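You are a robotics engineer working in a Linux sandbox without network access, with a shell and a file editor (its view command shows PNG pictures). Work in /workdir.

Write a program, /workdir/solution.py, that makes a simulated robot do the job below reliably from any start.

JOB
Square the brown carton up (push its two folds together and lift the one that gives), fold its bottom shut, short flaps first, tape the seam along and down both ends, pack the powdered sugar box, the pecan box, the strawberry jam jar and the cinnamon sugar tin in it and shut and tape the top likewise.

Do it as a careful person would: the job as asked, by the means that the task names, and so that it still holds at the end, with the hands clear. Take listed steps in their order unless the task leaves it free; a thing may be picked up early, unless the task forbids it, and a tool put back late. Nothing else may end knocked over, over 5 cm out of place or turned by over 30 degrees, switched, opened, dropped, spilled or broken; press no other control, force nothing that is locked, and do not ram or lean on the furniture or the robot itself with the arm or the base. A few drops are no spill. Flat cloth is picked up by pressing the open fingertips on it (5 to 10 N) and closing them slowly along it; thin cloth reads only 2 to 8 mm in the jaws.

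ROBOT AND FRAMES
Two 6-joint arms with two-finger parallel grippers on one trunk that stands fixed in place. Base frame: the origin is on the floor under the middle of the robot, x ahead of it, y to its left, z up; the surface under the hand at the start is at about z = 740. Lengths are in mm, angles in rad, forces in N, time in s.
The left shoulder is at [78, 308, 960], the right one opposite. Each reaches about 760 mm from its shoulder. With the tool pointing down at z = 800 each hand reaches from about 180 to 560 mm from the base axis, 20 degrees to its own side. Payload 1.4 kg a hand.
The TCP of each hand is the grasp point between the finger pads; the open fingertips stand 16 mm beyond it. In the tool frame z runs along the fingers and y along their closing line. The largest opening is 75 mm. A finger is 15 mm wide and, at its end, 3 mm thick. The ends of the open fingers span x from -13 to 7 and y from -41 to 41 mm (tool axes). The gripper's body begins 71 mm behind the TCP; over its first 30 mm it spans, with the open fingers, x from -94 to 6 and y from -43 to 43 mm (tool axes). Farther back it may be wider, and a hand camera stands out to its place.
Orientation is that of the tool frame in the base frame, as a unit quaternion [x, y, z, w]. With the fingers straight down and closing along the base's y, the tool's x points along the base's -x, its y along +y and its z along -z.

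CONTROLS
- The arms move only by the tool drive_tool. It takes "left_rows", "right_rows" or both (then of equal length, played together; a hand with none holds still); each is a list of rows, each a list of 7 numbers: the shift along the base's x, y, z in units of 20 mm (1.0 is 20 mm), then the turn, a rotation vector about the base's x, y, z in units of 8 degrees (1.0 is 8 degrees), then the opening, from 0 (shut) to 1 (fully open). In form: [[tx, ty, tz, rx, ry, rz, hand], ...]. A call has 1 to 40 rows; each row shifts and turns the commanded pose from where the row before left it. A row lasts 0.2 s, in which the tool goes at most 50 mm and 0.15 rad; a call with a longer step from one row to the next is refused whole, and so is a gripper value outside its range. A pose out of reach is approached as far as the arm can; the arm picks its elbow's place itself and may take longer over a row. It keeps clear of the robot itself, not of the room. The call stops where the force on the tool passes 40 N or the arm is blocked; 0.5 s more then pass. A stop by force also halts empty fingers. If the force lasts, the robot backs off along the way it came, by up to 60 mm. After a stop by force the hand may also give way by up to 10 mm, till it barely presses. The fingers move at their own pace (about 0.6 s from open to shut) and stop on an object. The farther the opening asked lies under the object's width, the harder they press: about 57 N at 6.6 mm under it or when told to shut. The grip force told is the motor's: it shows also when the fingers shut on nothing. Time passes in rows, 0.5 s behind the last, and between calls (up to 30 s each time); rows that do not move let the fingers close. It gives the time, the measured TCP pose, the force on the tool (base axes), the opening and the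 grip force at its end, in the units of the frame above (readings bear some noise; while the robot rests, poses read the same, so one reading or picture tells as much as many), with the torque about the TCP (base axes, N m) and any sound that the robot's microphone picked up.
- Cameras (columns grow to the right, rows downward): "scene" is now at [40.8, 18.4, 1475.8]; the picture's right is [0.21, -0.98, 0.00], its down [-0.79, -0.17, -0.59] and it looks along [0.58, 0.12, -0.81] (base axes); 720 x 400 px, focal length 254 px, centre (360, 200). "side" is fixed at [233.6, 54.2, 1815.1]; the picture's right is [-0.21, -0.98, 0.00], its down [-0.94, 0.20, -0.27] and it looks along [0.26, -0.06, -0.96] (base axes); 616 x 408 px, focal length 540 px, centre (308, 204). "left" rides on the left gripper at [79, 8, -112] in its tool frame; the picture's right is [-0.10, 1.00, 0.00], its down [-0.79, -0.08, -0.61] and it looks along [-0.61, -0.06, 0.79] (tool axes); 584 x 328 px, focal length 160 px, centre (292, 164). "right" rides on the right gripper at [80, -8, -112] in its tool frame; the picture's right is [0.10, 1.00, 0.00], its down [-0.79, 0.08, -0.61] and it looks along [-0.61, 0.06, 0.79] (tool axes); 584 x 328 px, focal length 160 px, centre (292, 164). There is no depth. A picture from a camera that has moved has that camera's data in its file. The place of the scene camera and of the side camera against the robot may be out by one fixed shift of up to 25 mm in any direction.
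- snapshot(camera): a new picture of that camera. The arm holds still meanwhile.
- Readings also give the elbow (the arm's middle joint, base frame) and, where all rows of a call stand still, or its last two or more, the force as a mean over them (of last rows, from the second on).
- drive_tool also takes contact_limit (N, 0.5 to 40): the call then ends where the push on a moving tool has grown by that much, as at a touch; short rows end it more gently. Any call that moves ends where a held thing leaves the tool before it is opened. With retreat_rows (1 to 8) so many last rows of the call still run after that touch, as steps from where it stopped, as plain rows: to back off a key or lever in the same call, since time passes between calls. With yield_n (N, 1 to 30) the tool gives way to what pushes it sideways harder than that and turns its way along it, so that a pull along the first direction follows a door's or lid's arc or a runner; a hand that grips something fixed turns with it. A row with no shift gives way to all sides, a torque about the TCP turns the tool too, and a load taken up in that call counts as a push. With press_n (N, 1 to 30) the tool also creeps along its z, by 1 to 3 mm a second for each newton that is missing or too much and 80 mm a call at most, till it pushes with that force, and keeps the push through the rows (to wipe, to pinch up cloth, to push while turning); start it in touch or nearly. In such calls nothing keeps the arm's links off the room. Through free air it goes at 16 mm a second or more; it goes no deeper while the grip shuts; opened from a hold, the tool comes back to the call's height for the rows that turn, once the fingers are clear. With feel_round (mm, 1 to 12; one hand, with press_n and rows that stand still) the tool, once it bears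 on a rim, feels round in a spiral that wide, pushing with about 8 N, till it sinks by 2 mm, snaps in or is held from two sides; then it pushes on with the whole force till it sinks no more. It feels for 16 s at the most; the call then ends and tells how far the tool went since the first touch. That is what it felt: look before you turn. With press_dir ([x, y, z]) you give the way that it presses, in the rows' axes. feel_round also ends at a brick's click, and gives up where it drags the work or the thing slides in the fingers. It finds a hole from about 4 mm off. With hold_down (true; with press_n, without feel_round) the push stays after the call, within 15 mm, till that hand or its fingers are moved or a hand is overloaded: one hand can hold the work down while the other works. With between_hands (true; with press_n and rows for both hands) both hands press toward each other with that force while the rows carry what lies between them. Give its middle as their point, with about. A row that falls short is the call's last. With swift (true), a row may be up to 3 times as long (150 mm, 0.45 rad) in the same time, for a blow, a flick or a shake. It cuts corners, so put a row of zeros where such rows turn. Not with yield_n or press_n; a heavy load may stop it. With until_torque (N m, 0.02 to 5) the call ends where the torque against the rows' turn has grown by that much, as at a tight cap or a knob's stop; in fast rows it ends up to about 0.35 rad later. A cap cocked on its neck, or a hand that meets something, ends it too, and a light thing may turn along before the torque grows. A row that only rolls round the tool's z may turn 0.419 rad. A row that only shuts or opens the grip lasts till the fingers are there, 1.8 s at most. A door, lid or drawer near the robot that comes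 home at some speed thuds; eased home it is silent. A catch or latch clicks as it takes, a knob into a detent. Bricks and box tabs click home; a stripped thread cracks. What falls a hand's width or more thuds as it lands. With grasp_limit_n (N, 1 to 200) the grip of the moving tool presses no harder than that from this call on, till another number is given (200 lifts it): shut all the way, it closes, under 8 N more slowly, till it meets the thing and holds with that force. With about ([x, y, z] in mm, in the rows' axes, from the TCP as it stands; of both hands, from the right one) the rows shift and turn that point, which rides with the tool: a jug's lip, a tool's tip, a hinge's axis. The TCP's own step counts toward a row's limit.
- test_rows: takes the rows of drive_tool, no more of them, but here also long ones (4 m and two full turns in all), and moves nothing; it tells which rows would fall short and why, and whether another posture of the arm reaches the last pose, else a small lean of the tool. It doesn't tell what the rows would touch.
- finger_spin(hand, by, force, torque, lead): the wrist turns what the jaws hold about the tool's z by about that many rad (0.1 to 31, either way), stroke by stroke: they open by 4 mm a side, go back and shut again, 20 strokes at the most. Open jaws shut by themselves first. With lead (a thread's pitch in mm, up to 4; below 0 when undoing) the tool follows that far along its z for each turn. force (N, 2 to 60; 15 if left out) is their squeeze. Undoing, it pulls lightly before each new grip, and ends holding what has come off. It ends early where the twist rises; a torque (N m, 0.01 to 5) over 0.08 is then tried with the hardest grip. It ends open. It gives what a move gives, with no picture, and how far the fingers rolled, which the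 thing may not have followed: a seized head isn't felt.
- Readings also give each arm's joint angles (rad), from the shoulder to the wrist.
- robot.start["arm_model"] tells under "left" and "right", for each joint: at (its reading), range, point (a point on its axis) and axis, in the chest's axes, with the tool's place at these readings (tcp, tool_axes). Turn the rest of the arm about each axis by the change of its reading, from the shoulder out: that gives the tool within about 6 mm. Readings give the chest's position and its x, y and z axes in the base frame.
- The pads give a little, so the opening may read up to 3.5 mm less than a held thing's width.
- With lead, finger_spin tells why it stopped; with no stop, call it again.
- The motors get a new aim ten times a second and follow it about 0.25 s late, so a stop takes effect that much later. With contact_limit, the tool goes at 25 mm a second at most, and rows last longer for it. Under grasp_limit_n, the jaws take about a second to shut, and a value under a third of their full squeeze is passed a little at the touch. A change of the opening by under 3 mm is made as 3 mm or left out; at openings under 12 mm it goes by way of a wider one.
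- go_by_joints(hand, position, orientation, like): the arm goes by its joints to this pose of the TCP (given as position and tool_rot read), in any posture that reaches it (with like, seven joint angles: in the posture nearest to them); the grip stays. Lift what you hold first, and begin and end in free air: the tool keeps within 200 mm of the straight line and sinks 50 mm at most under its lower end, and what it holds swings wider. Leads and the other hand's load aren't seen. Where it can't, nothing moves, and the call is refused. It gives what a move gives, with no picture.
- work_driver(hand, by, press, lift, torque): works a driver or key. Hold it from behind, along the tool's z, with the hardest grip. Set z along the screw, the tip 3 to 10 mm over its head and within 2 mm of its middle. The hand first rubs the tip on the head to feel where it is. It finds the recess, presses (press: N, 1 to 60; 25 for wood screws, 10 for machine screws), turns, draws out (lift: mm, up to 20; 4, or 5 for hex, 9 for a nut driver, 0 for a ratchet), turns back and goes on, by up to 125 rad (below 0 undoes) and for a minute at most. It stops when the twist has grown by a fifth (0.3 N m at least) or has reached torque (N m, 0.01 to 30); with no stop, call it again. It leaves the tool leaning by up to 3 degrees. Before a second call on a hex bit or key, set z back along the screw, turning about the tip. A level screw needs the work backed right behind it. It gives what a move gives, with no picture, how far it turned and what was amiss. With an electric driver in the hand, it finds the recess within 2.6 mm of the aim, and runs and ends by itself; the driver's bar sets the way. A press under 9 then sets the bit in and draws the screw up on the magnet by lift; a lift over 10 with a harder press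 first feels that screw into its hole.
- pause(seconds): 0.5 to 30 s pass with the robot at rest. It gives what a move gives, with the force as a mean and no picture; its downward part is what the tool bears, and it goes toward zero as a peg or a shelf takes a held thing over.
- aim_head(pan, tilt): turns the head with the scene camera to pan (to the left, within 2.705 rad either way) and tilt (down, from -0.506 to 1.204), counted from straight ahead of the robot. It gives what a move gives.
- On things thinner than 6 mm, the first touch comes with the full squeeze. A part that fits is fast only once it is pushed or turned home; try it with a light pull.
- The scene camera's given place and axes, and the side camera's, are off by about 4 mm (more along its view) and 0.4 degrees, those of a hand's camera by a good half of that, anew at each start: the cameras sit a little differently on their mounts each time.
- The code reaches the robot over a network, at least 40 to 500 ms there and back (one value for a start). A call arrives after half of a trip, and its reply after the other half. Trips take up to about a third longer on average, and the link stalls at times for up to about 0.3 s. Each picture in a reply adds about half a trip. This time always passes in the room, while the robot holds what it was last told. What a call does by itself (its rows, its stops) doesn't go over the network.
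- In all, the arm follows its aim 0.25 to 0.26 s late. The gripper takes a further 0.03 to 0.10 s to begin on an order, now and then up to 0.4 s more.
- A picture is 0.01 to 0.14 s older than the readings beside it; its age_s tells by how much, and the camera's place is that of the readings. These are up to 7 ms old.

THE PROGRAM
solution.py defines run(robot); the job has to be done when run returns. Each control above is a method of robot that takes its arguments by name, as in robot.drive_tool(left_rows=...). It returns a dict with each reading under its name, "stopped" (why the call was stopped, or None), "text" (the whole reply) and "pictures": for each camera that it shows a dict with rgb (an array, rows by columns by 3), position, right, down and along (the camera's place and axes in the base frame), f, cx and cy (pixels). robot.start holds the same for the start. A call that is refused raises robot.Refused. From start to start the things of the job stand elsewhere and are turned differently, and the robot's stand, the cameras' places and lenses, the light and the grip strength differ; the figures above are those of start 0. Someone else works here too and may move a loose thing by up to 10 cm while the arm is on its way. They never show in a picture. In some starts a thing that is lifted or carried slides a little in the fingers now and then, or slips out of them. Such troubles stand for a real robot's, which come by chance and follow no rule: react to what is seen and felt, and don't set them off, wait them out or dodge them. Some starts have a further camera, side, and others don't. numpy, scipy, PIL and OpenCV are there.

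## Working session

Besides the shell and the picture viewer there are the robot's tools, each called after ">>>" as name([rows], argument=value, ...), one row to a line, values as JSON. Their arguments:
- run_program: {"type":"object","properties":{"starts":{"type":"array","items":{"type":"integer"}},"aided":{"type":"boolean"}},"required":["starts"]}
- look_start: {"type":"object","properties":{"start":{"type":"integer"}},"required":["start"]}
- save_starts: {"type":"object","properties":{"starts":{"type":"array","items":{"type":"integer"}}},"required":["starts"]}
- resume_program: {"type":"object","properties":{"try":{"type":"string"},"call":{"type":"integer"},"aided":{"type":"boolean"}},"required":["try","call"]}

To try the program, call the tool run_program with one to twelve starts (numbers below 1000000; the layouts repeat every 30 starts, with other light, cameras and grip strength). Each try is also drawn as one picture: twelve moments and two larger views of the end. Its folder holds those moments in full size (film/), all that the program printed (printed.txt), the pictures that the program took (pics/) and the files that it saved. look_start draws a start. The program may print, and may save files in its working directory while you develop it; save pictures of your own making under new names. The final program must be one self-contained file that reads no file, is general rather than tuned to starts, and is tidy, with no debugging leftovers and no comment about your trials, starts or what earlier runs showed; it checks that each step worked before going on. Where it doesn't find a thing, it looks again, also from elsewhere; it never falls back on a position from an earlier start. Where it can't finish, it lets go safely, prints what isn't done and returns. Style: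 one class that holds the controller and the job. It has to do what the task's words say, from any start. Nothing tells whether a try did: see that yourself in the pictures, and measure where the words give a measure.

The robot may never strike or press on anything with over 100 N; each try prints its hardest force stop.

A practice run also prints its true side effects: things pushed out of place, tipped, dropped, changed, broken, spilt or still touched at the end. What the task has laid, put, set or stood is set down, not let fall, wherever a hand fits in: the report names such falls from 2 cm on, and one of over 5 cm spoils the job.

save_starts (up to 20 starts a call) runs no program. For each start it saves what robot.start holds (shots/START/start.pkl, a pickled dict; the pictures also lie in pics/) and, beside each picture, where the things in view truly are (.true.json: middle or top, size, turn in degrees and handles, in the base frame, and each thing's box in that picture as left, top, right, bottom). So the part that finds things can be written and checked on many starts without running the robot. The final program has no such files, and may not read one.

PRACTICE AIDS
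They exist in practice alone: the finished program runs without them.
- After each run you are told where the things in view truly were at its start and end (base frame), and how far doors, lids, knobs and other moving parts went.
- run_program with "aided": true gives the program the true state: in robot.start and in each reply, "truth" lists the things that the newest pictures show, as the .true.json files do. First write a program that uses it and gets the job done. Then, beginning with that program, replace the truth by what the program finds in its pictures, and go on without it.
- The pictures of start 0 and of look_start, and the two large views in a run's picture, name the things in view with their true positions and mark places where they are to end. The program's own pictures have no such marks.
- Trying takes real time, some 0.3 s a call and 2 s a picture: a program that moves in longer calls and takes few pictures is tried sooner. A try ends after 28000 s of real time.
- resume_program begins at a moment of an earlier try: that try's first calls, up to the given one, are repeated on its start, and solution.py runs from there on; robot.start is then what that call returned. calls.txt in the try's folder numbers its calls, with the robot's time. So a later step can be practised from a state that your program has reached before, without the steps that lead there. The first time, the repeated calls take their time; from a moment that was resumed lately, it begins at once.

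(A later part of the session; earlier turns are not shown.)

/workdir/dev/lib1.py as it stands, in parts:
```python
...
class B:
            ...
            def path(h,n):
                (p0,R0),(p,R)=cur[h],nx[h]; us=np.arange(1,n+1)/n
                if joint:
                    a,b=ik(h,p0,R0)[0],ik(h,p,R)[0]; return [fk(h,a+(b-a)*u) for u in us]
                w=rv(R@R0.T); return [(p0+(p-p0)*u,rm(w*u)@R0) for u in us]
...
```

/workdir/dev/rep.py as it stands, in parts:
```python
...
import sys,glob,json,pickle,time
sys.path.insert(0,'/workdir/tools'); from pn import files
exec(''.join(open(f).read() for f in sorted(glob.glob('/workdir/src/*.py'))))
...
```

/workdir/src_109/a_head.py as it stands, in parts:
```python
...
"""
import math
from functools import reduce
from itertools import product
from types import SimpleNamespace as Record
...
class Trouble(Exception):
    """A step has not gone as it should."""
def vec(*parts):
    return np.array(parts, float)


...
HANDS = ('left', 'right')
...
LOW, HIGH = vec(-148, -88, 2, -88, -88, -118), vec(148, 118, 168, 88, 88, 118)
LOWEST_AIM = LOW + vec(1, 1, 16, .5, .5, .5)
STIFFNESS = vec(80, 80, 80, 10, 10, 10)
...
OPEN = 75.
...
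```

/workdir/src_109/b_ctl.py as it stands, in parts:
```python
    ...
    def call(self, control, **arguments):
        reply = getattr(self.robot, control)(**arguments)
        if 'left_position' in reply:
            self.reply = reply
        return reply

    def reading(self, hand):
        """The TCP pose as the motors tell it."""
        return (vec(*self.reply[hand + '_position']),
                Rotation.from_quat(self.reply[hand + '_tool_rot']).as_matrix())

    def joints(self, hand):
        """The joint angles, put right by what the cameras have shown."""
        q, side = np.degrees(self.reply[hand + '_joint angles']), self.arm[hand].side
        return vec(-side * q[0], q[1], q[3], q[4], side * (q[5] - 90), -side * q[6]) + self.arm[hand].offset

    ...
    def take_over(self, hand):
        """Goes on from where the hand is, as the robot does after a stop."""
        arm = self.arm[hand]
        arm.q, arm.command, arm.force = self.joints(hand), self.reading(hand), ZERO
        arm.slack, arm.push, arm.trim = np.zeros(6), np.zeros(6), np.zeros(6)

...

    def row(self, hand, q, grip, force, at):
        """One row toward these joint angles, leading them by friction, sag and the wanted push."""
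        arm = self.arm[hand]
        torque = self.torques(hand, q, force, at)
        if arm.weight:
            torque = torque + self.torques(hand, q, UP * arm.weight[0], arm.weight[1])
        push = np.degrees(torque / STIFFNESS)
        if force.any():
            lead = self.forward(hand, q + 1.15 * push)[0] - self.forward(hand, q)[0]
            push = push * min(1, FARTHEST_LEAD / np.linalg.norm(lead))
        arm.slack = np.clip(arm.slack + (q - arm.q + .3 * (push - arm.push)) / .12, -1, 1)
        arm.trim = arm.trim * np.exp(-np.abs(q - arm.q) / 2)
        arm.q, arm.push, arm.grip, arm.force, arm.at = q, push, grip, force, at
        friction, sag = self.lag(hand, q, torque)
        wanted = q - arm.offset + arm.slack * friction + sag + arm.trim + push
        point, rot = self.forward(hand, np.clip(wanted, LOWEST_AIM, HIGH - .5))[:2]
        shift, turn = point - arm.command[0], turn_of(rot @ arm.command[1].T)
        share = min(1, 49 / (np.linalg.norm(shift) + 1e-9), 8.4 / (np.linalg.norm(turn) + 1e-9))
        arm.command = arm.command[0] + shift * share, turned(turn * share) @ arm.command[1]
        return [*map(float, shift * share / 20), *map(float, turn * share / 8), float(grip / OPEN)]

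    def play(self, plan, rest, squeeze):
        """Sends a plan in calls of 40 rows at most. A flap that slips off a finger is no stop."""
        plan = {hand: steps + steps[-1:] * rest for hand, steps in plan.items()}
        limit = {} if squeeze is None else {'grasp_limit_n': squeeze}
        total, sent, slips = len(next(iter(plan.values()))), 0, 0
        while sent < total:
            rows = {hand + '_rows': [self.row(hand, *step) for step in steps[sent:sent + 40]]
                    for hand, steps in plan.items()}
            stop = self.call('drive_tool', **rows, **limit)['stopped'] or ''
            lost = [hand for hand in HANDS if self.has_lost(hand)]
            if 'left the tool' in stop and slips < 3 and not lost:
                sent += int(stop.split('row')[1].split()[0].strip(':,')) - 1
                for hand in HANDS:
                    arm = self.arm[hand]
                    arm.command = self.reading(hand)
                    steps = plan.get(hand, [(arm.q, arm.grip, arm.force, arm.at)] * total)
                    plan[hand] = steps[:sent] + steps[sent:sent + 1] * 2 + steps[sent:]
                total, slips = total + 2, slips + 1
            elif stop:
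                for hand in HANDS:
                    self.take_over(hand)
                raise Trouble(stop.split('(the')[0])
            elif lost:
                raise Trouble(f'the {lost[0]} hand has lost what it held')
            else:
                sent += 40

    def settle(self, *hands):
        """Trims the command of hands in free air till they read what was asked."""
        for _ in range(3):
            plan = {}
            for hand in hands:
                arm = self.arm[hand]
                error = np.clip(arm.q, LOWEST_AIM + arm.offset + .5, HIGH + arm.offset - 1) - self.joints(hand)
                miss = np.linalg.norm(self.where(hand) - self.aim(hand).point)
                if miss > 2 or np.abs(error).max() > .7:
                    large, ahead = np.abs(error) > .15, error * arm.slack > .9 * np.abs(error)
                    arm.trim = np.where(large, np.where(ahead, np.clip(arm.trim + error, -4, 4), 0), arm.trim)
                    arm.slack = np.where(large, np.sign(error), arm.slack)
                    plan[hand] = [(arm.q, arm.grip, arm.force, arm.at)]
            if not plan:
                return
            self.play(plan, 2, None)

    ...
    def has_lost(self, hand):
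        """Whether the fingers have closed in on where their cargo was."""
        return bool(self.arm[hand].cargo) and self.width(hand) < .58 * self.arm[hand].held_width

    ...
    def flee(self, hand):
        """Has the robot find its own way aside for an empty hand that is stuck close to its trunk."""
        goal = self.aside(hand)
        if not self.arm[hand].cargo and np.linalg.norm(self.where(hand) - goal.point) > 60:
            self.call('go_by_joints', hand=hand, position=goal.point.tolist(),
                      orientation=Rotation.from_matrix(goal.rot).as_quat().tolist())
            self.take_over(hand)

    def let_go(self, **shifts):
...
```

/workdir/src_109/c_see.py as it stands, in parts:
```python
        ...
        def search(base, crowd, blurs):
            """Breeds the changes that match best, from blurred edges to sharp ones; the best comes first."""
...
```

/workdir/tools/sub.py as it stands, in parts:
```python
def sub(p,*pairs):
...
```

```bash
cd /workdir; cat > /tmp/e.py <<'E'
import sys; sys.path.insert(0,'/workdir/tools')
from sub import sub
sub('src/b_ctl.py',
 ('''    def row(self, hand, q, grip, force, at):
        """One row toward these joint angles, leading them by friction, sag and the wanted push."""
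''','''    def row(self, hand, margin, q, grip, force, at):
        """A row toward these joint angles, led by friction, sag and the wanted push, and the command after it."""
'''),
 ("np.clip(wanted, LOWEST_AIM, HIGH - .5))[:2]","np.clip(wanted, LOWEST_AIM + margin, HIGH - .5 - margin))[:2]"),
 ("float(grip / OPEN)]\n","float(grip / OPEN)], arm.command\n"),
 (('''    def play(self, plan''','''    def settle('''),
 '''    def play(self, plan, rest, squeeze):
        """Sends a plan in calls of 40 rows at most; goes on where a flap slips off a finger or an arm falls short."""
        plan = {hand: steps + steps[-1:] * rest for hand, steps in plan.items()}
        limit, slips, shorts = {} if squeeze is None else {'grasp_limit_n': squeeze}, 0, 0
        while left := max(map(len, plan.values())):
            sent = {hand: [self.row(hand, min(8, 2 * shorts), *step) for step in steps[:40]]
                    for hand, steps in plan.items()}
            reply = self.call('drive_tool', **{hand + '_rows': [row for row, _ in sent[hand]] for hand in plan}, **limit)
            stop, short = reply['stopped'], re.search(r'(left|right) hand out of reach\\D*(\\d+)', reply['text'])
            lost, done, again = [hand for hand in HANDS if self.has_lost(hand)], 40, 0
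            if stop and (lost or slips == 3 or 'left the tool' not in stop):
                for hand in HANDS:
                    self.take_over(hand)
                raise Trouble(stop.split(';')[0])
            if stop:
                done, again, slips = int(re.search(r'\\d+', stop)[0]), 3, slips + 1
                for hand, arm in self.arm.items():
                    arm.command = self.reading(hand)
                    plan.setdefault(hand, [(arm.q, arm.grip, arm.force, arm.at)] * left)
            elif short:
                done, again, shorts = int(short[2]), 2 * (shorts < 4), shorts + 1
                for hand in plan:
                    self.arm[hand].command = sent[hand][done - 1][1]
                self.command_pose(short[1], *self.reading(short[1]))
            if lost:
                raise Trouble(f'the {lost[0]} hand has lost what it held')
            plan = {hand: steps[done - 1:done] * again + steps[done:] for hand, steps in plan.items()}

    def command_pose(self, hand, point, rot):
        """Has the robot find its own way to a TCP pose, which it then takes as its command."""
        try:
            self.call('go_by_joints', hand=hand, position=point.tolist(), like=list(self.reply[hand + '_joint angles']),
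                      orientation=Rotation.from_matrix(rot).as_quat().tolist())
            self.arm[hand].command = self.reading(hand) if self.reply['stopped'] else (point, rot)
        except self.robot.Refused:
            self.arm[hand].command = self.reading(hand)

'''),
 ('''            self.call('go_by_joints', hand=hand, position=goal.point.tolist(),
                      orientation=Rotation.from_matrix(goal.rot).as_quat().tolist())
            self.take_over(hand)
''','''            self.command_pose(hand, goal.point, goal.rot)
            self.arm[hand].q = self.joints(hand)
'''))
sub('src/a_head.py',("import math\n","import math\nimport re\n"),("vec(1, 1, 16, .5, .5, .5)","vec(1, 1, 19, .5, .5, .5)"))
E
python3 /tmp/e.py; grep -n "self.row(\|\.row(" src/*.py dev/*.py | cut -c1-150; tools/lg.sh 109 121 1084 1163 190 | grep -v "take_gun\|set_gun\|look_at" | cut -c1-190 | head -70
```

```text
src/b_ctl.py:166:            sent = {hand: [self.row(hand, min(8, 2 * shorts), *step) for step in steps[:40]]
dev/x3.py:9:            rows = [s.row('left', a.q, a.grip, -UP * f, a.at) for f in (F - 1, F, F, F, F)]
== tape the top 2 (call 1084)
  #1093 look s56 l66 r63 l(-131,-43,84)d(0,-2,-3) r(133,2,80)d(3,1,-1) err(5,4,0,-1) 
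#1095 bring_to_spot:8 l(-116,-42,77) e(-12,0,-12) F(9,-1,-5) w0 r(116,8,79) e(12,8,-2) F(-2,-2,2) w0 | c 421,-225,57 yaw -52 th 88 
#1096 bring_to_spot:9 l(-113,-38,81) e(-9,4,-8) F(10,0,-4) w0 r(112,8,79) e(8,8,-2) F(-5,-2,2) w0 | c 415,-228,57 yaw -48 th 88 
#1097 bring_to_spot:10 l(-117,-22,80) e(-8,-5,-9) F(3,1,2) w0 r(110,4,80) e(7,8,-1) F(-5,-2,2) w0 | c 408,-231,58 yaw -45 th 88 
  #1098 look s53 err(6,5,1,-1) 
#1099 bring_to_spot:19 l(-108,53,74) e(-19,-13,-15) F(1,1,4) w0 r(111,-23,79) e(9,4,-2) F(-5,0,4) w0 | c 404,-228,57 yaw -54 th 88 
  #1100 look s59 err(4,3,0,-1) 
#1101 bring_to_spot:19 l(-92,90,76) e(-14,-6,-13) F(4,-1,2) w0 r(121,2,79) e(8,-1,-2) F(-5,2,1) w0 | c 430,-215,57 yaw -68 th 88 
#1102 let_go:bring_to_spot l(-153,48,86) e(-1,-5,0) F(-4,0,3) w0 r(142,-39,129) e(-3,2,-1) F(1,-2,5) w0 | c 431,-215,57 yaw -68 th 88 
  #1103 look s58 err(3,5,0,-1) 
  #1112 look s56 l66 r62 l(-130,-43,87)d(1,4,-2) r(133,0,80)d(4,0,0) err(4,5,0,-1) 
#1114 bring_to_spot:8 l(-116,-48,77) e(-12,-6,-12) F(5,1,-2) w0 r(118,5,80) e(14,5,-1) F(-2,0,1) w0 | c 431,-210,57 yaw -67 th 88 
#1115 bring_to_spot:9 l(-114,-45,80) e(-10,-3,-9) F(6,1,0) w0 r(111,4,80) e(7,4,-1) F(-5,-2,2) w0 | c 420,-211,57 yaw -60 th 88 
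#1116 bring_to_spot:10 l(-103,-67,76) e(-13,-7,-13) F(8,3,-2) w0 r(113,12,80) e(3,3,-1) F(-4,-2,3) w0 | c 415,-218,57 yaw -52 th 88 
  #1117 look s59 err(5,3,0,-2) 
#1118 bring_to_spot:19 l(-105,4,71) e(-18,-9,-18) F(1,1,4) w0 r(124,-13,80) e(2,8,-1) F(-4,-2,5) w0 | c 415,-225,57 yaw -53 th 88 
  #1119 look s57 err(5,3,0,-1) 
#1120 bring_to_spot:19 l(-106,33,67) e(-22,-16,-22) F(1,1,5) w0 r(123,-12,80) e(6,7,-1) F(-5,-1,5) w0 | c 415,-229,57 yaw -54 th 88 
#1121 let_go:bring_to_spot l(-156,-1,76) e(-1,-5,-1) F(-6,1,5) w0 r(151,-39,129) e(-2,4,-1) F(1,-2,5) w0 | c 417,-230,57 yaw -55 th 88 
  #1122 look s61 err(4,4,0,-1) 
  #1131 look s58 l67 r62 l(-129,-45,85)d(0,-2,-3) r(135,-1,79)d(1,0,-1) err(5,3,0,-1) 
#1133 bring_to_spot:8 l(-114,-41,79) e(-10,1,-10) F(7,-1,-3) w0 r(120,1,78) e(16,1,-3) F(-2,-1,5) w0 | c 417,-227,57 yaw -53 th 88 
#1134 bring_to_spot:9 l(-113,-37,80) e(-9,5,-9) F(11,0,-4) w0 r(112,0,78) e(8,0,-3) F(-5,-2,5) w0 | c 407,-231,58 yaw -47 th 88 
#1135 bring_to_spot:10 l(-114,-22,81) e(-8,-6,-8) F(3,1,1) w0 r(112,3,78) e(7,1,-3) F(-5,-1,5) w0 | c 408,-230,57 yaw -47 th 88 
  #1136 look s53 err(5,3,0,-1) 
#1137 bring_to_spot:19 l(-110,46,72) e(-19,-13,-17) F(4,1,2) w0 r(117,-10,77) e(9,4,-4) F(-5,-1,5) w0 | c 406,-231,58 yaw -48 th 88 
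  #1138 look s57 err(4,2,1,-1) 
#1139 bring_to_spot:19 l(-86,107,74) e(-15,-7,-15) F(3,-1,3) w0 r(113,-11,78) e(11,-2,-3) F(-5,2,4) w0 | c 430,-211,58 yaw -69 th 88 
#1140 let_go:bring_to_spot l(-155,55,83) e(-1,-4,-1) F(-3,0,2) w0 r(139,-43,125) e(-4,2,-2) F(1,-2,6) w0 | c 430,-211,58 yaw -69 th 88 
  #1141 look s55 err(3,5,0,-1) 
  #1150 look s52 l67 r62 l(-130,-43,87)d(1,-1,-1) r(132,0,82)d(2,-1,-1) err(4,6,0,-1) 
#1151 bring_to_spot:8 l(-116,-44,78) e(-12,-2,-11) F(3,0,-1) w0 r(116,6,79) e(12,6,-2) F(-2,-1,3) w0 | c 431,-206,58 yaw -67 th 88 
#1152 bring_to_spot:9 l(-114,-42,80) e(-10,0,-9) F(5,1,0) w0 r(111,4,79) e(7,4,-2) F(-5,-2,3) w0 | c 421,-208,58 yaw -62 th 88 
#1153 bring_to_spot:10 l(-98,-70,75) e(-11,-8,-14) F(5,2,1) w0 r(115,15,79) e(2,6,-2) F(-3,-3,4) w0 | c 416,-218,58 yaw -51 th 88 
  #1154 look s60 err(6,3,0,-2) 
#1155 bring_to_spot:19 l(-107,9,71) e(-17,-8,-18) F(2,1,4) w0 r(120,-19,79) e(2,7,-2) F(-4,-2,4) w0 | c 413,-226,58 yaw -54 th 88 
  #1156 look s60 err(5,4,0,-1) 
#1157 bring_to_spot:19 l(-106,34,69) e(-21,-14,-20) F(3,1,3) w0 r(123,-6,79) e(4,7,-2) F(-4,-1,4) w0 | c 416,-228,58 yaw -55 th 88 
#1158 let_go:bring_to_spot l(-157,0,78) e(-2,-6,0) F(-6,1,4) w0 r(148,-36,129) e(-3,5,0) F(1,-2,5) w0 | c 416,-228,58 yaw -55 th 88 
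  #1159 look s60 err(4,3,0,-1) 
!! TROUBLE the carton does not come to the work spot
#1160 let_go:withdraw r(174,-80,222) e(-1,5,-1) F(1,-2,6) w0 | c 416,-228,58 yaw -55 th 88 
#1161 let_go:withdraw l(-242,49,131) e(-2,-4,0) F(-5,1,4) w0 | c 416,-228,58 yaw -55 th 88 
```

```bash
cd /workdir; ls; wc -l src/*.py; cat tools/mk2.sh; cat src/b_ctl.py
```

```text
dev
pics
runs
shots
solution.py
src
src_090
src_091
src_092
src_093
src_094
src_095
src_096
src_097
src_100
src_103
src_106
src_109
start0
tools
view
   258 src/a_head.py
   378 src/b_ctl.py
   253 src/c_see.py
   318 src/c_things.py
   342 src/d_open.py
   164 src/e_flaps.py
   207 src/f_tape.py
    96 src/g_flip.py
   155 src/h_pack.py
    90 src/z_main.py
  2261 total
#!/bin/bash
# mk2.sh [python statement for CFG] [extra files]
cd /workdir; cfg="$1"; shift; cat src/*.py dev/aid.py "$@" > solution.py; echo "CFG.update($cfg)" >> solution.py; python3 -m pyflakes solution.py 2>/dev/null | grep -v "imported but\|redefinition"; python3 -c "import ast;ast.parse(open('solution.py').read())"

    # ------------------------------------------------------------------ the arms' model

    def solve(self, hand, point, rot):
        """The joint angles for a TCP pose, and how many degrees they keep from their limits."""
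        wrist = point - rot @ vec(44, 0, 166.3) - self.arm[hand].base
        yaw = atan2(wrist[1], wrist[0])
        local = rot_z(-yaw) @ rot @ FLANGE.T
        swing = math.degrees(math.asin(np.clip(local[1, 0], -1, 1)))
        pitch = wrap(atan2(-local[2, 0], local[0, 0]) - 60) + 60
        rest = rot_z(-swing) @ rot_y(-pitch) @ local
        out = math.hypot(wrist[0], wrist[1]) - 20 - 74 * cos(pitch)
        up = wrist[2] + 74 * sin(pitch)
        span, upper, fore = math.hypot(out, up), 264, 252.3
        bend = math.degrees(math.acos(np.clip(
            (span ** 2 - upper ** 2 - fore ** 2) / (2 * upper * fore), -1, 1)))
        shoulder = atan2(out, up) - atan2(fore * sin(bend), upper + fore * cos(bend))
        elbow = bend + 13.76
        q = vec(yaw, shoulder, elbow, pitch + 90 - shoulder - elbow, swing,
                atan2(rest[2, 1], rest[1, 1]))
        stretch = bend - 10 - max(0, span - upper - fore)
        motors = q - self.arm[hand].offset
        return q, min((motors - LOW).min(), (HIGH - motors).min(), stretch / 2, 160 - elbow)

    def forward(self, hand, q):
        """The TCP pose for these joint angles, with each joint's place and axis."""
        place, rot, places, axes = self.arm[hand].base, LEVEL, [], []
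        chain = ((rot_z, 2, 0, (20, 0, 0)), (rot_y, 1, 0, (0, 0, 264)),
                 (rot_y, 1, -90, (245, 0, 60)), (rot_y, 1, 0, (74, 0, 0)),
                 (rot_z, 2, 0, (0, 0, 0)), (rot_x, 0, 0, (166.3, 0, -44)))
        for angle, (about, axis, zero, link) in zip(q, chain):
            places.append(place)
            axes.append(rot[:, axis])
            rot = rot @ about(angle + zero)
            place = place + rot @ link
        return place, rot @ FLANGE, np.array(places), np.array(axes)

    def torques(self, hand, q, force, at):
        """The joint torques (N m) that push with a force at a point of the tool."""
        point, rot, places, axes = self.forward(hand, q)
        return np.cross(axes, point + rot @ at - places) @ force / 1000

    def lag(self, hand, q, torque):
        """How far each joint trails its command for friction, and how far it sags."""
        point, rot, places, axes = self.forward(hand, q)
        middles = [*(places[1:4] + places[2:5]) / 2, point + rot @ vec(-40, 0, -115)]
        masses = (1.3, 1., .5, 1.)
        lever = np.zeros(6)
        for j in (1, 2, 3):
            arm = sum(m * (c - places[j]) for m, c in zip(masses[j - 1:], middles[j - 1:]))
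            lever[j] = np.cross(arm, -UP) @ axes[j] / 1000
        friction = vec(.33, .77, .26, 1.23, 1, .89)
        friction += vec(0, .95, 1.45, 2.25, 0, 0) * np.abs(lever - torque / 9.8)
        return friction, vec(0, -.35 * lever[1], -.1, 0, 0, 0)

    # ------------------------------------------------------------------ moving

    def call(self, control, **arguments):
        reply = getattr(self.robot, control)(**arguments)
        if 'left_position' in reply:
            self.reply = reply
        return reply

    def reading(self, hand):
        """The TCP pose as the motors tell it."""
        return (vec(*self.reply[hand + '_position']),
                Rotation.from_quat(self.reply[hand + '_tool_rot']).as_matrix())

    def joints(self, hand):
        """The joint angles, put right by what the cameras have shown."""
        q, side = np.degrees(self.reply[hand + '_joint angles']), self.arm[hand].side
        return vec(-side * q[0], q[1], q[3], q[4], side * (q[5] - 90), -side * q[6]) + self.arm[hand].offset

    def pose(self, hand):
        """The TCP pose as it truly is."""
        point, rot = self.forward(hand, self.joints(hand))[:2]
        return point + self.arm[hand].bias, rot

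    def width(self, hand):
        return self.reply[hand + '_grip_width']

    def where(self, hand):
        """Where the hand's working point has got to."""
        point, rot = self.pose(hand)
        return point + rot @ self.arm[hand].at

    def aim(self, hand):
        """The waypoint that the hand was last sent to."""
        arm = self.arm[hand]
        point, rot = self.forward(hand, arm.q)[:2]
        return way(point + rot @ arm.at + arm.bias, rot, arm.at, arm.grip, arm.force)

    def take_over(self, hand):
        """Goes on from where the hand is, as the robot does after a stop."""
        arm = self.arm[hand]
        arm.q, arm.command, arm.force = self.joints(hand), self.reading(hand), ZERO
        arm.slack, arm.push, arm.trim = np.zeros(6), np.zeros(6), np.zeros(6)

    def posture(self, hand, w):
        return self.solve(hand, w.point - w.rot @ w.at - self.arm[hand].bias, w.rot)

    def leg(self, hand, start, end, shares, by_joints):
        """Joint angles along a straight leg, or along one that is straight in the joints."""
        first, last = self.posture(hand, start)[0], self.posture(hand, end)[0]
        if by_joints:
            return [first + (last - first) * u for u in shares]
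        origin = start.point + start.rot @ (end.at - start.at)
        turn = turn_of(end.rot @ start.rot.T)
        return [self.posture(hand, way(origin + (end.point - origin) * u,
                                       turned(turn * u) @ start.rot, end.at))[0] for u in shares]

    def go(self, pace=25, rows=1, rest=1, by_joints=False, squeeze=None, **ways):
        """Takes each named hand through its waypoints, in step; pace is in mm a row."""
        ways = {hand: w if isinstance(w, list) else [w] for hand, w in ways.items()}
        now = {hand: self.aim(hand) for hand in ways}
        plan = {hand: [] for hand in ways}
        for k in range(max(map(len, ways.values()))):
            goal, count = {}, rows
            for hand, stops in ways.items():
                w, old = stops[min(k, len(stops) - 1)], now[hand]
                given = {key: value for key, value in vars(w).items() if value is not None}
                goal[hand] = new = Record(**{**vars(old), **given})
                if w.point is None:
                    new.at = old.at
                poses = [self.forward(hand, q)[:2] for q in
                         self.leg(hand, old, new, np.linspace(0, 1, 5), by_joints)]
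                for (p0, r0), (p1, r1) in zip(poses, poses[1:]):
                    count = max(count, 4 * np.linalg.norm(p1 - p0) / pace,
                                4 * np.linalg.norm(turn_of(r1 @ r0.T)) / min(7, 2.5 + pace / 8))
                count = max(count, np.linalg.norm(new.force - old.force) / 2.5)
            count = math.ceil(count - 1e-3)
            shares = np.arange(1, count + 1) / count
            for hand, new in goal.items():
                old = now[hand]
                plan[hand] += [(q, new.grip, old.force + (new.force - old.force) * u, new.at)
                               for q, u in zip(self.leg(hand, old, new, shares, by_joints), shares)]
            now = goal
        self.play(plan, rest, squeeze)

    def row(self, hand, margin, q, grip, force, at):
        """A row toward these joint angles, led by friction, sag and the wanted push, and the command after it."""
        arm = self.arm[hand]
        torque = self.torques(hand, q, force, at)
        if arm.weight:
            torque = torque + self.torques(hand, q, UP * arm.weight[0], arm.weight[1])
        push = np.degrees(torque / STIFFNESS)
        if force.any():
            lead = self.forward(hand, q + 1.15 * push)[0] - self.forward(hand, q)[0]
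            push = push * min(1, FARTHEST_LEAD / np.linalg.norm(lead))
        arm.slack = np.clip(arm.slack + (q - arm.q + .3 * (push - arm.push)) / .12, -1, 1)
        arm.trim = arm.trim * np.exp(-np.abs(q - arm.q) / 2)
        arm.q, arm.push, arm.grip, arm.force, arm.at = q, push, grip, force, at
        friction, sag = self.lag(hand, q, torque)
        wanted = q - arm.offset + arm.slack * friction + sag + arm.trim + push
        point, rot = self.forward(hand, np.clip(wanted, LOWEST_AIM + margin, HIGH - .5 - margin))[:2]
        shift, turn = point - arm.command[0], turn_of(rot @ arm.command[1].T)
        share = min(1, 49 / (np.linalg.norm(shift) + 1e-9), 8.4 / (np.linalg.norm(turn) + 1e-9))
        arm.command = arm.command[0] + shift * share, turned(turn * share) @ arm.command[1]
        return [*map(float, shift * share / 20), *map(float, turn * share / 8), float(grip / OPEN)], arm.command

    def play(self, plan, rest, squeeze):
        """Sends a plan in calls of 40 rows at most; goes on where a flap slips off a finger or an arm falls short."""
        plan = {hand: steps + steps[-1:] * rest for hand, steps in plan.items()}
        limit, slips, shorts = {} if squeeze is None else {'grasp_limit_n': squeeze}, 0, 0
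        while left := max(map(len, plan.values())):
            sent = {hand: [self.row(hand, min(8, 2 * shorts), *step) for step in steps[:40]]
                    for hand, steps in plan.items()}
            reply = self.call('drive_tool', **{hand + '_rows': [row for row, _ in sent[hand]] for hand in plan}, **limit)
            stop, short = reply['stopped'], re.search(r'(left|right) hand out of reach\D*(\d+)', reply['text'])
            lost, done, again = [hand for hand in HANDS if self.has_lost(hand)], 40, 0
            if stop and (lost or slips == 3 or 'left the tool' not in stop):
                for hand in HANDS:
                    self.take_over(hand)
                raise Trouble(stop.split(';')[0])
            if stop:
                done, again, slips = int(re.search(r'\d+', stop)[0]), 3, slips + 1
                for hand, arm in self.arm.items():
                    arm.command = self.reading(hand)
                    plan.setdefault(hand, [(arm.q, arm.grip, arm.force, arm.at)] * left)
            elif short:
                done, again, shorts = int(short[2]), 2 * (shorts < 4), shorts + 1
                for hand in plan:
                    self.arm[hand].command = sent[hand][done - 1][1]
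                self.command_pose(short[1], *self.reading(short[1]))
            if lost:
                raise Trouble(f'the {lost[0]} hand has lost what it held')
            plan = {hand: steps[done - 1:done] * again + steps[done:] for hand, steps in plan.items()}

    def command_pose(self, hand, point, rot):
        """Has the robot find its own way to a TCP pose, which it then takes as its command."""
        try:
            self.call('go_by_joints', hand=hand, position=point.tolist(), like=list(self.reply[hand + '_joint angles']),
                      orientation=Rotation.from_matrix(rot).as_quat().tolist())
            self.arm[hand].command = self.reading(hand) if self.reply['stopped'] else (point, rot)
        except self.robot.Refused:
            self.arm[hand].command = self.reading(hand)

    def settle(self, *hands):
        """Trims the command of hands in free air till they read what was asked."""
        for _ in range(3):
            plan = {}
            for hand in hands:
                arm = self.arm[hand]
                error = np.clip(arm.q, LOWEST_AIM + arm.offset + .5, HIGH + arm.offset - 1) - self.joints(hand)
                miss = np.linalg.norm(self.where(hand) - self.aim(hand).point)
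                if miss > 2 or np.abs(error).max() > .7:
                    large, ahead = np.abs(error) > .15, error * arm.slack > .9 * np.abs(error)
                    arm.trim = np.where(large, np.where(ahead, np.clip(arm.trim + error, -4, 4), 0), arm.trim)
                    arm.slack = np.where(large, np.sign(error), arm.slack)
                    plan[hand] = [(arm.q, arm.grip, arm.force, arm.at)]
            if not plan:
                return
            self.play(plan, 2, None)

    def step(self, hand, shift, pace=15, **changes):
        self.go(pace, **{hand: moved(self.aim(hand), shift, **changes)})

    # ------------------------------------------------------------------ keeping clear

    def shape(self, hand, grip):
        """The hand as boxes and as points on them, in the tool's axes."""
        half = round(grip / 6) * 3
        if (hand, half) not in self.shapes:
            rail, lens = 65 - half * .58, 8 * self.arm[hand].side
            parts = [((-94, -rail, -101), (6, rail, -71)), ((-77, -33, -200), (-11, 33, -101)),
                     ((-11, lens - 6, -140), (70, lens + 6, -118)),
                     ((70, lens - 14, -136), (103, lens + 14, -103))]
            points = [point for part in parts for point in edge_points(*block(ZERO, LEVEL, *part))]
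            for side, back in product((1, -1), (0, 10, 20, 32, 45, 59, 73, 87)):
                wide, thick = 13 + .93 * max(0, back - 5), half + 3 + .2 * back
                points += [(x, side * thick, 16 - back) for x in np.linspace(-wide, 7, 3)]
                if back in (20, 45, 87):
                    parts.append(((-wide, side * half, 16 - back), (7, side * thick, 16 - back * .4)))
            self.shapes[hand, half] = parts, np.array(points)
        return self.shapes[hand, half]

    def hand_blocks(self, hand, w=None, cargo=True):
        """A hand and its forearm as an obstacle, where it is or at a waypoint."""
        w = w or self.aim(hand)
        point = w.point - w.rot @ w.at
        blocks = [block(point, w.rot, *part) for part in self.shape(hand, w.grip or 0)[0]]
        places, axes = self.forward(hand, self.posture(hand, w)[0])[2:]
        for a, b in (places[2:4], places[3:5], (places[4] + axes[4] * 45, places[4] + axes[4] * 78)):
            blocks.append(block(a, frame(b - a, vec(.01, .02, 1)), (-42, -42, -20),
                                (42, 42, np.linalg.norm(b - a) + 20)))
        return blocks + [(point + w.rot @ middle, w.rot @ axes, half)
                         for middle, axes, half in self.arm[hand].cargo if cargo]

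    def load(self, hand, blocks=(), weight=None):
        """Notes what the hand now carries: boxes of the room, and their weight with its point."""
        w, arm = self.aim(hand), self.arm[hand]
        point = w.point - w.rot @ w.at
        arm.cargo = [((middle - point) @ w.rot, w.rot.T @ axes, half) for middle, axes, half in blocks]
        arm.outline = [edge_points(*part) for part in arm.cargo]
        arm.weight = weight and (weight[0], (weight[1] - point) @ w.rot)
        arm.held_width = self.width(hand)

    def has_lost(self, hand):
        """Whether the fingers have closed in on where their cargo was."""
        return bool(self.arm[hand].cargo) and self.width(hand) < .58 * self.arm[hand].held_width

    @staticmethod
    def thing_block(thing):
        return block(thing.foot, rot_z(thing.yaw), thing.size * vec(-.5, -.5, 0), thing.size * vec(.5, .5, 1))

    def room(self, carton=True, but=None):
        """What stands about, as boxes: table, leaflet, trunk, tray, things, tape gun and carton."""
        blocks = [block(ZERO, LEVEL, (self.edge, -900, 600), (1200, 900, TABLE)),
                  block(vec(self.edge + 400, 0, TABLE), rot_y(12), (0, -560, 0), (300, 200, 320)),
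                  block(ZERO, LEVEL, (-200, -480, 925), (176, 480, 950))]
        blocks += [self.thing_block(thing) for thing in (self.tray, *self.things)
                   if thing is not but and not thing.held and not thing.done]
        if self.gun is not but and not self.gun.held:
            blocks += [block(self.gun.foot, rot_z(self.gun.yaw), *part) for part in GUN_PARTS]
        return blocks + (self.carton_blocks() if carton else [])

    @staticmethod
    def gaps(points, blocks):
        """Each point's distance from the nearest box, below 0 inside."""
        middles, axes, halves = map(np.array, zip(*blocks))
        out = np.abs((points[None] - middles[:, None]) @ axes) - halves[:, None]
        return (np.linalg.norm(np.maximum(out, 0), axis=2) + np.minimum(out.max(2), 0)).min(0)

    def clearance(self, hand, q, grip, blocks, bare=0, cargo=True):
        """The least gap between arm and boxes, or hand and upper arm, but for so many mm of the fingertips."""
        point, rot, places, axes = self.forward(hand, q)
        points = self.shape(hand, grip)[1]
        points = np.vstack([points[points[:, 2] <= 16 - bare], *self.arm[hand].outline * cargo])
        points = point + self.arm[hand].bias + points @ rot.T
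        links = np.vstack([np.linspace(places[2], places[3], 7), places[4] + axes[4] * 62])
        gaps, upper = self.gaps(np.vstack([points, links]), blocks), unit(places[2] - places[1])
        beside = points - places[1] - np.clip((points - places[1]) @ upper, 0, 264)[:, None] * upper
        return min(gaps[:-8].min(), (gaps[-8:] - (42, 40, 37, 33, 29, 25, 22, 36)).min(),
                   np.linalg.norm(beside, axis=1).min() - 55)

    def rate(self, hand, ways, blocks=None, bare=25, floor=-1e9):
        """How well a hand can take these waypoints: the least of its reach and its clearance."""
        postures = [self.posture(hand, w) for w in ways]
        worth = min(1.5 * margin for _, margin in postures)
        for w, (q, _) in zip(ways, postures):
            if worth > floor and w.force is not None:
                led = q - self.arm[hand].offset + np.degrees(self.torques(hand, q, w.force, w.at) / STIFFNESS)
                worth = min(worth, 3 * (led - LOW).min() + 6, 3 * (HIGH - led).min() + 6)
            if worth > floor and blocks:
                worth = min(worth, self.clearance(hand, q, w.grip or 0, blocks, bare, False))
        return worth

    def choose(self, hand, options, blocks=None, bare=25, enough=20):
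        """The first option (name, waypoints) that rates well enough, else the best, with its rate."""
        best = (-1e9, None, None)
        for name, ways in options:
            worth = self.rate(hand, ways, blocks, bare, best[0])
            if worth > best[0]:
                best = (worth, name, ways)
                if worth >= enough:
                    break
        return best

    def travel(self, hand, goal, pace=40):
        """Goes to a waypoint in free air, round whatever is in the way."""
        self.arm[hand].bias = ZERO
        blocks = self.room() + self.hand_blocks(HANDS[hand == 'left'])
        start = self.aim(hand)
        goal = moved(goal, force=ZERO, grip=start.grip if goal.grip is None else goal.grip)
        first, (last, margin) = self.posture(hand, start)[0], self.posture(hand, goal)
        if margin < -15:
            raise Trouble(f'the {hand} hand cannot reach where it has to go')
        ends = [self.clearance(hand, q, goal.grip, blocks) for q in (first, last)]

        def raised(q, by):
            """The arm drawn up and in at its shoulder and elbow."""
            return q + vec(0, -by, -.2 * by, .2 * by, 0, 0)

        middle, best = (first + last) / 2, (-1e9, None)
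        routes = [[]] + [[raised(middle, by)] for by in (8, 16, 26)]
        for by in (6, 14, 24):
            routes += [[raised(first, by)], [raised(last, by)], [raised(first, by), raised(last, by)],
                       [raised(first, by), raised(middle, by + 10), raised(last, by)]]
        for route in routes:
            stops = [first, *route, last]
            path = np.vstack([np.linspace(a, b, 2 + int(np.abs(b - a).max() / 6))
                              for a, b in zip(stops, stops[1:])])
            points = np.array([self.forward(hand, q)[0] for q in path])
            worth = 0
            for q, point in zip(path, points):
                wanted = min(30, *(gap + .25 * np.linalg.norm(point - end) - 1
                                   for gap, end in zip(ends, points[[0, -1]])))
                worth = min(worth, self.clearance(hand, q, goal.grip, blocks) - wanted)
                if worth < best[0]:
                    break
            if worth > best[0]:
                best = (worth, route)
            if worth >= 0:
                break
        vias = [way(*self.forward(hand, q)[:2], grip=goal.grip, force=ZERO) for q in best[1]]
        self.go(pace, by_joints=True, **{hand: vias + [goal]})

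    def aside(self, hand):
        """A place for a hand out of the scene camera's view of the work."""
        side = self.arm[hand].side
        return way(vec(330, 440 * side, 990), tool(20 * side, 20, 180 + 20 * side))

    def park(self, *hands):
        for hand in hands:
            if np.linalg.norm(self.aim(hand).point - self.aside(hand).point) > 30:
                self.travel(hand, self.aside(hand))

    def flee(self, hand):
        """Has the robot find its own way aside for an empty hand that is stuck close to its trunk."""
        goal = self.aside(hand)
        if not self.arm[hand].cargo and np.linalg.norm(self.where(hand) - goal.point) > 60:
            self.command_pose(hand, goal.point, goal.rot)
            self.arm[hand].q = self.joints(hand)

    def let_go(self, **shifts):
        """Ends all pushing where these hands are, and draws them off by the given shifts."""
        here = {hand: changed(self.aim(hand), point=self.where(hand), force=ZERO) for hand in shifts}
        self.go(12, **{hand: [w, moved(w, shifts[hand] / 5), moved(w, shifts[hand])] for hand, w in here.items()})
```

```bash
cd /workdir; tools/mk2.sh "bad=9"; cat src/g_flip.py; cat src/z_main.py
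```

```text
    # ------------------------------------------------------------------ turning the carton over

    def on_ends(self, y, z, out=0., squeeze=0.):
        """A corner of a fingertip of each hand on the carton's end walls, so that it can swing between them."""
        back = rot_z(np.clip(self.spot.yaw - self.carton.yaw, -12, 12))
        rot = back @ frame(self.along(-.46, .66, -.6), self.along(.15, -.67, -.74))
        finger = -np.sign(rot[:, 1] @ self.along(1, 0, 0)) * (OPEN / 2 + 3)
        return dict(
            left=way(self.at(-104 - out, y, z), back @ self.tool(8, 56, 90), (-9, 0, 16), 0, self.along(squeeze, 0, 0)),
            right=way(self.at(104 + out, y, z), rot, (-9, finger, 16), OPEN, self.along(-squeeze, 0, 0)))

    def between(self, pace, *stages):
        self.go(pace, **{hand: [stage[hand] for stage in stages] for hand in HANDS})

    def on_walls(self, foot, facing, half, out=0., squeeze=0.):
        """A fingertip of each hand on opposite walls; the right one's wall looks toward `facing`."""
        swing, z = .32 * (facing - self.spot.yaw), self.carton.hinge - 20
        left, right = (foot + rot_z(facing) @ p for p in (vec(-half - out, -42, z), vec(half + out, 0, z - 8)))
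        line, heading = unit(right - left) * squeeze, self.spot.yaw + swing
        return dict(left=way(left, tool(heading, 53 + z / 7.5, heading + 180), TIP, 0, line),
                    right=way(right, tool(heading + 135, 33, heading - 45), TIP, 0, -line))

    def bring_to_spot(self, quarters):
        """Slides the shut carton onto the work spot between two fingertips, with a quarter turn or none."""
        carton, spot = self.carton, self.spot
        facing = spot.yaw - 90 * quarters + wrap(carton.yaw - spot.yaw, 90)
        half = 104 if abs(wrap(facing - carton.yaw, 180)) < 45 else 74
        self.line_up(**self.on_walls(carton.foot, facing, half, 26))
        carton = self.carton
        facing += wrap(carton.yaw - facing, 90)
        self.between(5, self.on_walls(carton.foot, facing, half))
        self.go(rows=4, **self.on_walls(carton.foot, facing, half, squeeze=4))
        self.between(7, *(self.on_walls(carton.foot + (spot.foot - carton.foot) * u, facing + (spot.yaw - facing) * u,
                                        half, squeeze=4) for u in np.linspace(0, 1, 2 + 6 * quarters)[1:]))
        self.carton = changed(carton, foot=spot.foot, yaw=carton.yaw + spot.yaw - facing)
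        foot, facing = spot.foot, spot.yaw
        for _ in range(2):
            self.look()
            shift, turn = spot.foot - self.carton.foot, wrap(spot.yaw - self.carton.yaw, 90)
            if 1 < np.linalg.norm(shift) / 14 + abs(turn) / 4 < 8:
                foot, facing = foot + shift, facing + 1.2 * turn
                self.between(4, self.on_walls(foot, facing, half, squeeze=4))
                self.carton = changed(self.carton, foot=spot.foot, yaw=self.carton.yaw + turn)
        self.let_go(left=rot_z(spot.yaw) @ vec(-40, 0, 10), right=rot_z(spot.yaw) @ vec(35, -35, 50))
        self.look()

    def centre_shut(self):
        """Brings the shut carton back to the work spot, lengthwise, if it has strayed."""
        for _ in range(4):
            self.carton.yaw = self.spot.yaw + wrap(self.carton.yaw - self.spot.yaw, 180)
            if not self.astray(20, 6):
                return
            self.bring_to_spot(int(abs(self.carton.yaw - self.spot.yaw) > 45))
        raise Trouble('the carton does not come to the work spot')

    def take_ends(self, y, z):
        for hand, w in self.on_ends(y - 25, z + 22, 36).items():
            self.travel(hand, w)
        self.between(15, self.on_ends(y, z, 25))
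        self.line_up(**self.on_ends(y, z, 25))
        self.between(5, self.on_ends(y, z))
        self.go(rows=6, **self.on_ends(y, z, squeeze=4.5))

    def leave_ends(self, y, z):
        self.go(rows=4, **self.on_ends(y, z))
        self.between(8, self.on_ends(y, z, 22), self.on_ends(-40, max(130, z), 35))
        self.park(*HANDS)

    def centre_open(self):
        """Slides the open carton back to the work spot if it has strayed."""
        z = self.carton.hinge - 30
        for _ in range(2):
            if not self.astray(20, 6):
                return
            if min(self.rate(hand, [w]) for hand, w in self.on_ends(0, z, 25).items()) < 6:
                self.bring_to_spot(0)
            else:
                self.take_ends(0, z)
                self.carton = changed(self.carton, foot=self.spot.foot, yaw=self.spot.yaw)
                self.between(4, self.on_ends(0, z, squeeze=4.5))
                self.leave_ends(0, z)
                self.look()

    def turn_over(self):
        """Lifts the carton below its middle, so that it swings over, and rolls it down on its edge."""
        if not self.carton.hinge:
            return self.stand_up()
        self.centre_shut()
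        self.take_ends(-22, 84)
        self.between(6, self.on_ends(-70, 158, squeeze=4.5))
        for stop in ((-66, 135), (-40, 130), (-10, 119), (22, 98)):
            self.between(4, self.on_ends(*stop, squeeze=4.5))
        self.carton = changed(self.carton, hinge=HINGE_UPRIGHT, flaps=STRAIGHT, under=SHUT, taped=False)
        self.leave_ends(22, 98)
        self.look(anyhow=True)

    # ------------------------------------------------------------------ the job

    def choose_spot(self):
        """The work spot: in reach of both hands, with room for the carton to turn beside the tray."""
        for y in range(-225, -266, -10):
            foot = vec(435 + (y + 225) / 4, y, TABLE)
            if self.gaps(foot[None], [self.thing_block(self.tray)])[0] > 145:
                break
        self.spot = Record(foot=foot, yaw=atan2(y - 300, foot[0] - 60) - 6.5)

    def withdraw(self, hand):
        """Draws a hand back out of the work; it keeps what it carries, but lets go of anything else."""
        arm, rot = self.arm[hand], self.pose(hand)[1]
        if self.has_lost(hand):
            self.load(hand)
            for thing in (*self.things, self.gun):
                if thing.held == hand:
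                    thing.held, thing.foot = None, vec(*self.pose(hand)[0][:2], TABLE)
                    thing.done = thing is not self.gun and (np.abs(self.place_of(hand)[:2]) < (85, 55)).all()
        if np.linalg.norm(self.aim(hand).point - self.aside(hand).point) > 30:
            if not arm.cargo and self.width(hand) > arm.grip + .8:
                self.go(rows=4, **{hand: way(self.where(hand), rot, arm.at, min(OPEN, self.width(hand) + 20), ZERO)})
            self.let_go(**{hand: UP * 70 if arm.cargo else UP * 10 - rot[:, 2] * 100})

    def back_off(self):
        """Takes both hands aside after trouble; what lies where is then in doubt."""
        self.lost += 1
        for move, *hand in ((self.withdraw, 'right'), (self.withdraw, 'left'), (self.park, 'left'),
                            (self.return_gun,), (self.park, 'right'), (self.park, *HANDS), (self.flee, 'left'),
                            (self.flee, 'right')):
            try:
                move(*hand)
            except (Trouble, self.robot.Refused) as trouble:
                print('While backing off:', trouble)

    def goals(self):
        """The job in its order: what is to be done, whether it is, the step toward it, and how often to take it."""
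        def closing(end, name):
            return [(f'fold the short {name} flaps', lambda: self.sealed > end or not self.open_shorts(),
                     self.fold_next_short, 8),
                    (f'fold the long {name} flaps', lambda: self.sealed > end or self.carton.taped, self.shut_flaps, 5),
                    (f'tape the {name}', lambda: self.sealed > end, self.tape_further, 10)]

        return [('find the things', lambda: self.spot, self.survey, 1),
                ('find the carton again', lambda: not self.lost, self.find_again, 40),
                ('measure the hands', lambda: self.calibrated, self.calibrate, 4),
                ('find the tape gun', lambda: self.gun.held or self.gun.seen, self.seek_gun, 12),
                ('lay the tape gun ready', self.gun_ready, self.ready_gun, 8),
                ('square the carton up', lambda: self.carton.hinge or self.carton.shear > 76, self.square_up, 8),
                ('stand the carton up', self.stands_ready, self.stand_up, 5),
                *closing(0, 'bottom'),
                ('turn the carton over', lambda: self.carton.hinge == HINGE_UPRIGHT, self.turn_over, 5),
                ('pack the things', lambda: all(thing.done for thing in self.things), self.pack, 24),
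                *closing(1, 'top'),
                ('put the tape gun back', lambda: self.gun.done, self.put_gun_back, 4)]

    def take_step(self, name, step):
        try:
            step()
        except (Trouble, self.robot.Refused) as trouble:
            print(f'Trouble with "{name}": {trouble}')
            if self.spot:
                self.back_off()

    def give_up(self, undone):
        """Sets down what the hands hold, and tells what is left to do."""
        for thing in self.things:
            if thing.held:
                self.take_step(f'set the {thing.name} down', lambda: self.relay(thing))
        if self.gun.home and (self.gun.held or self.gun.seen):
            self.take_step('put the tape gun back', lambda: (self.return_gun(), self.put_gun_back()))
        print('Not done:', '; '.join(undone))

    def work(self):
        """Takes the step toward the first goal that is not met, again and again."""
        goals = self.goals()
        attempts = [0] * len(goals)
        while (k := next((k for k, goal in enumerate(goals) if not goal[1]()), None)) is not None:
            name, _, step, most = goals[k]
            if attempts[k] == most:
                return self.give_up([name] + [goal[0] for goal in goals[k + 1:] if not self.calibrated or not goal[1]()])
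            self.attempt = attempts[k]
            attempts[k] += 1
            self.take_step(name, step)
        print('The carton is packed, and taped at both ends.')


def run(robot):
    Packer(robot).work()
```

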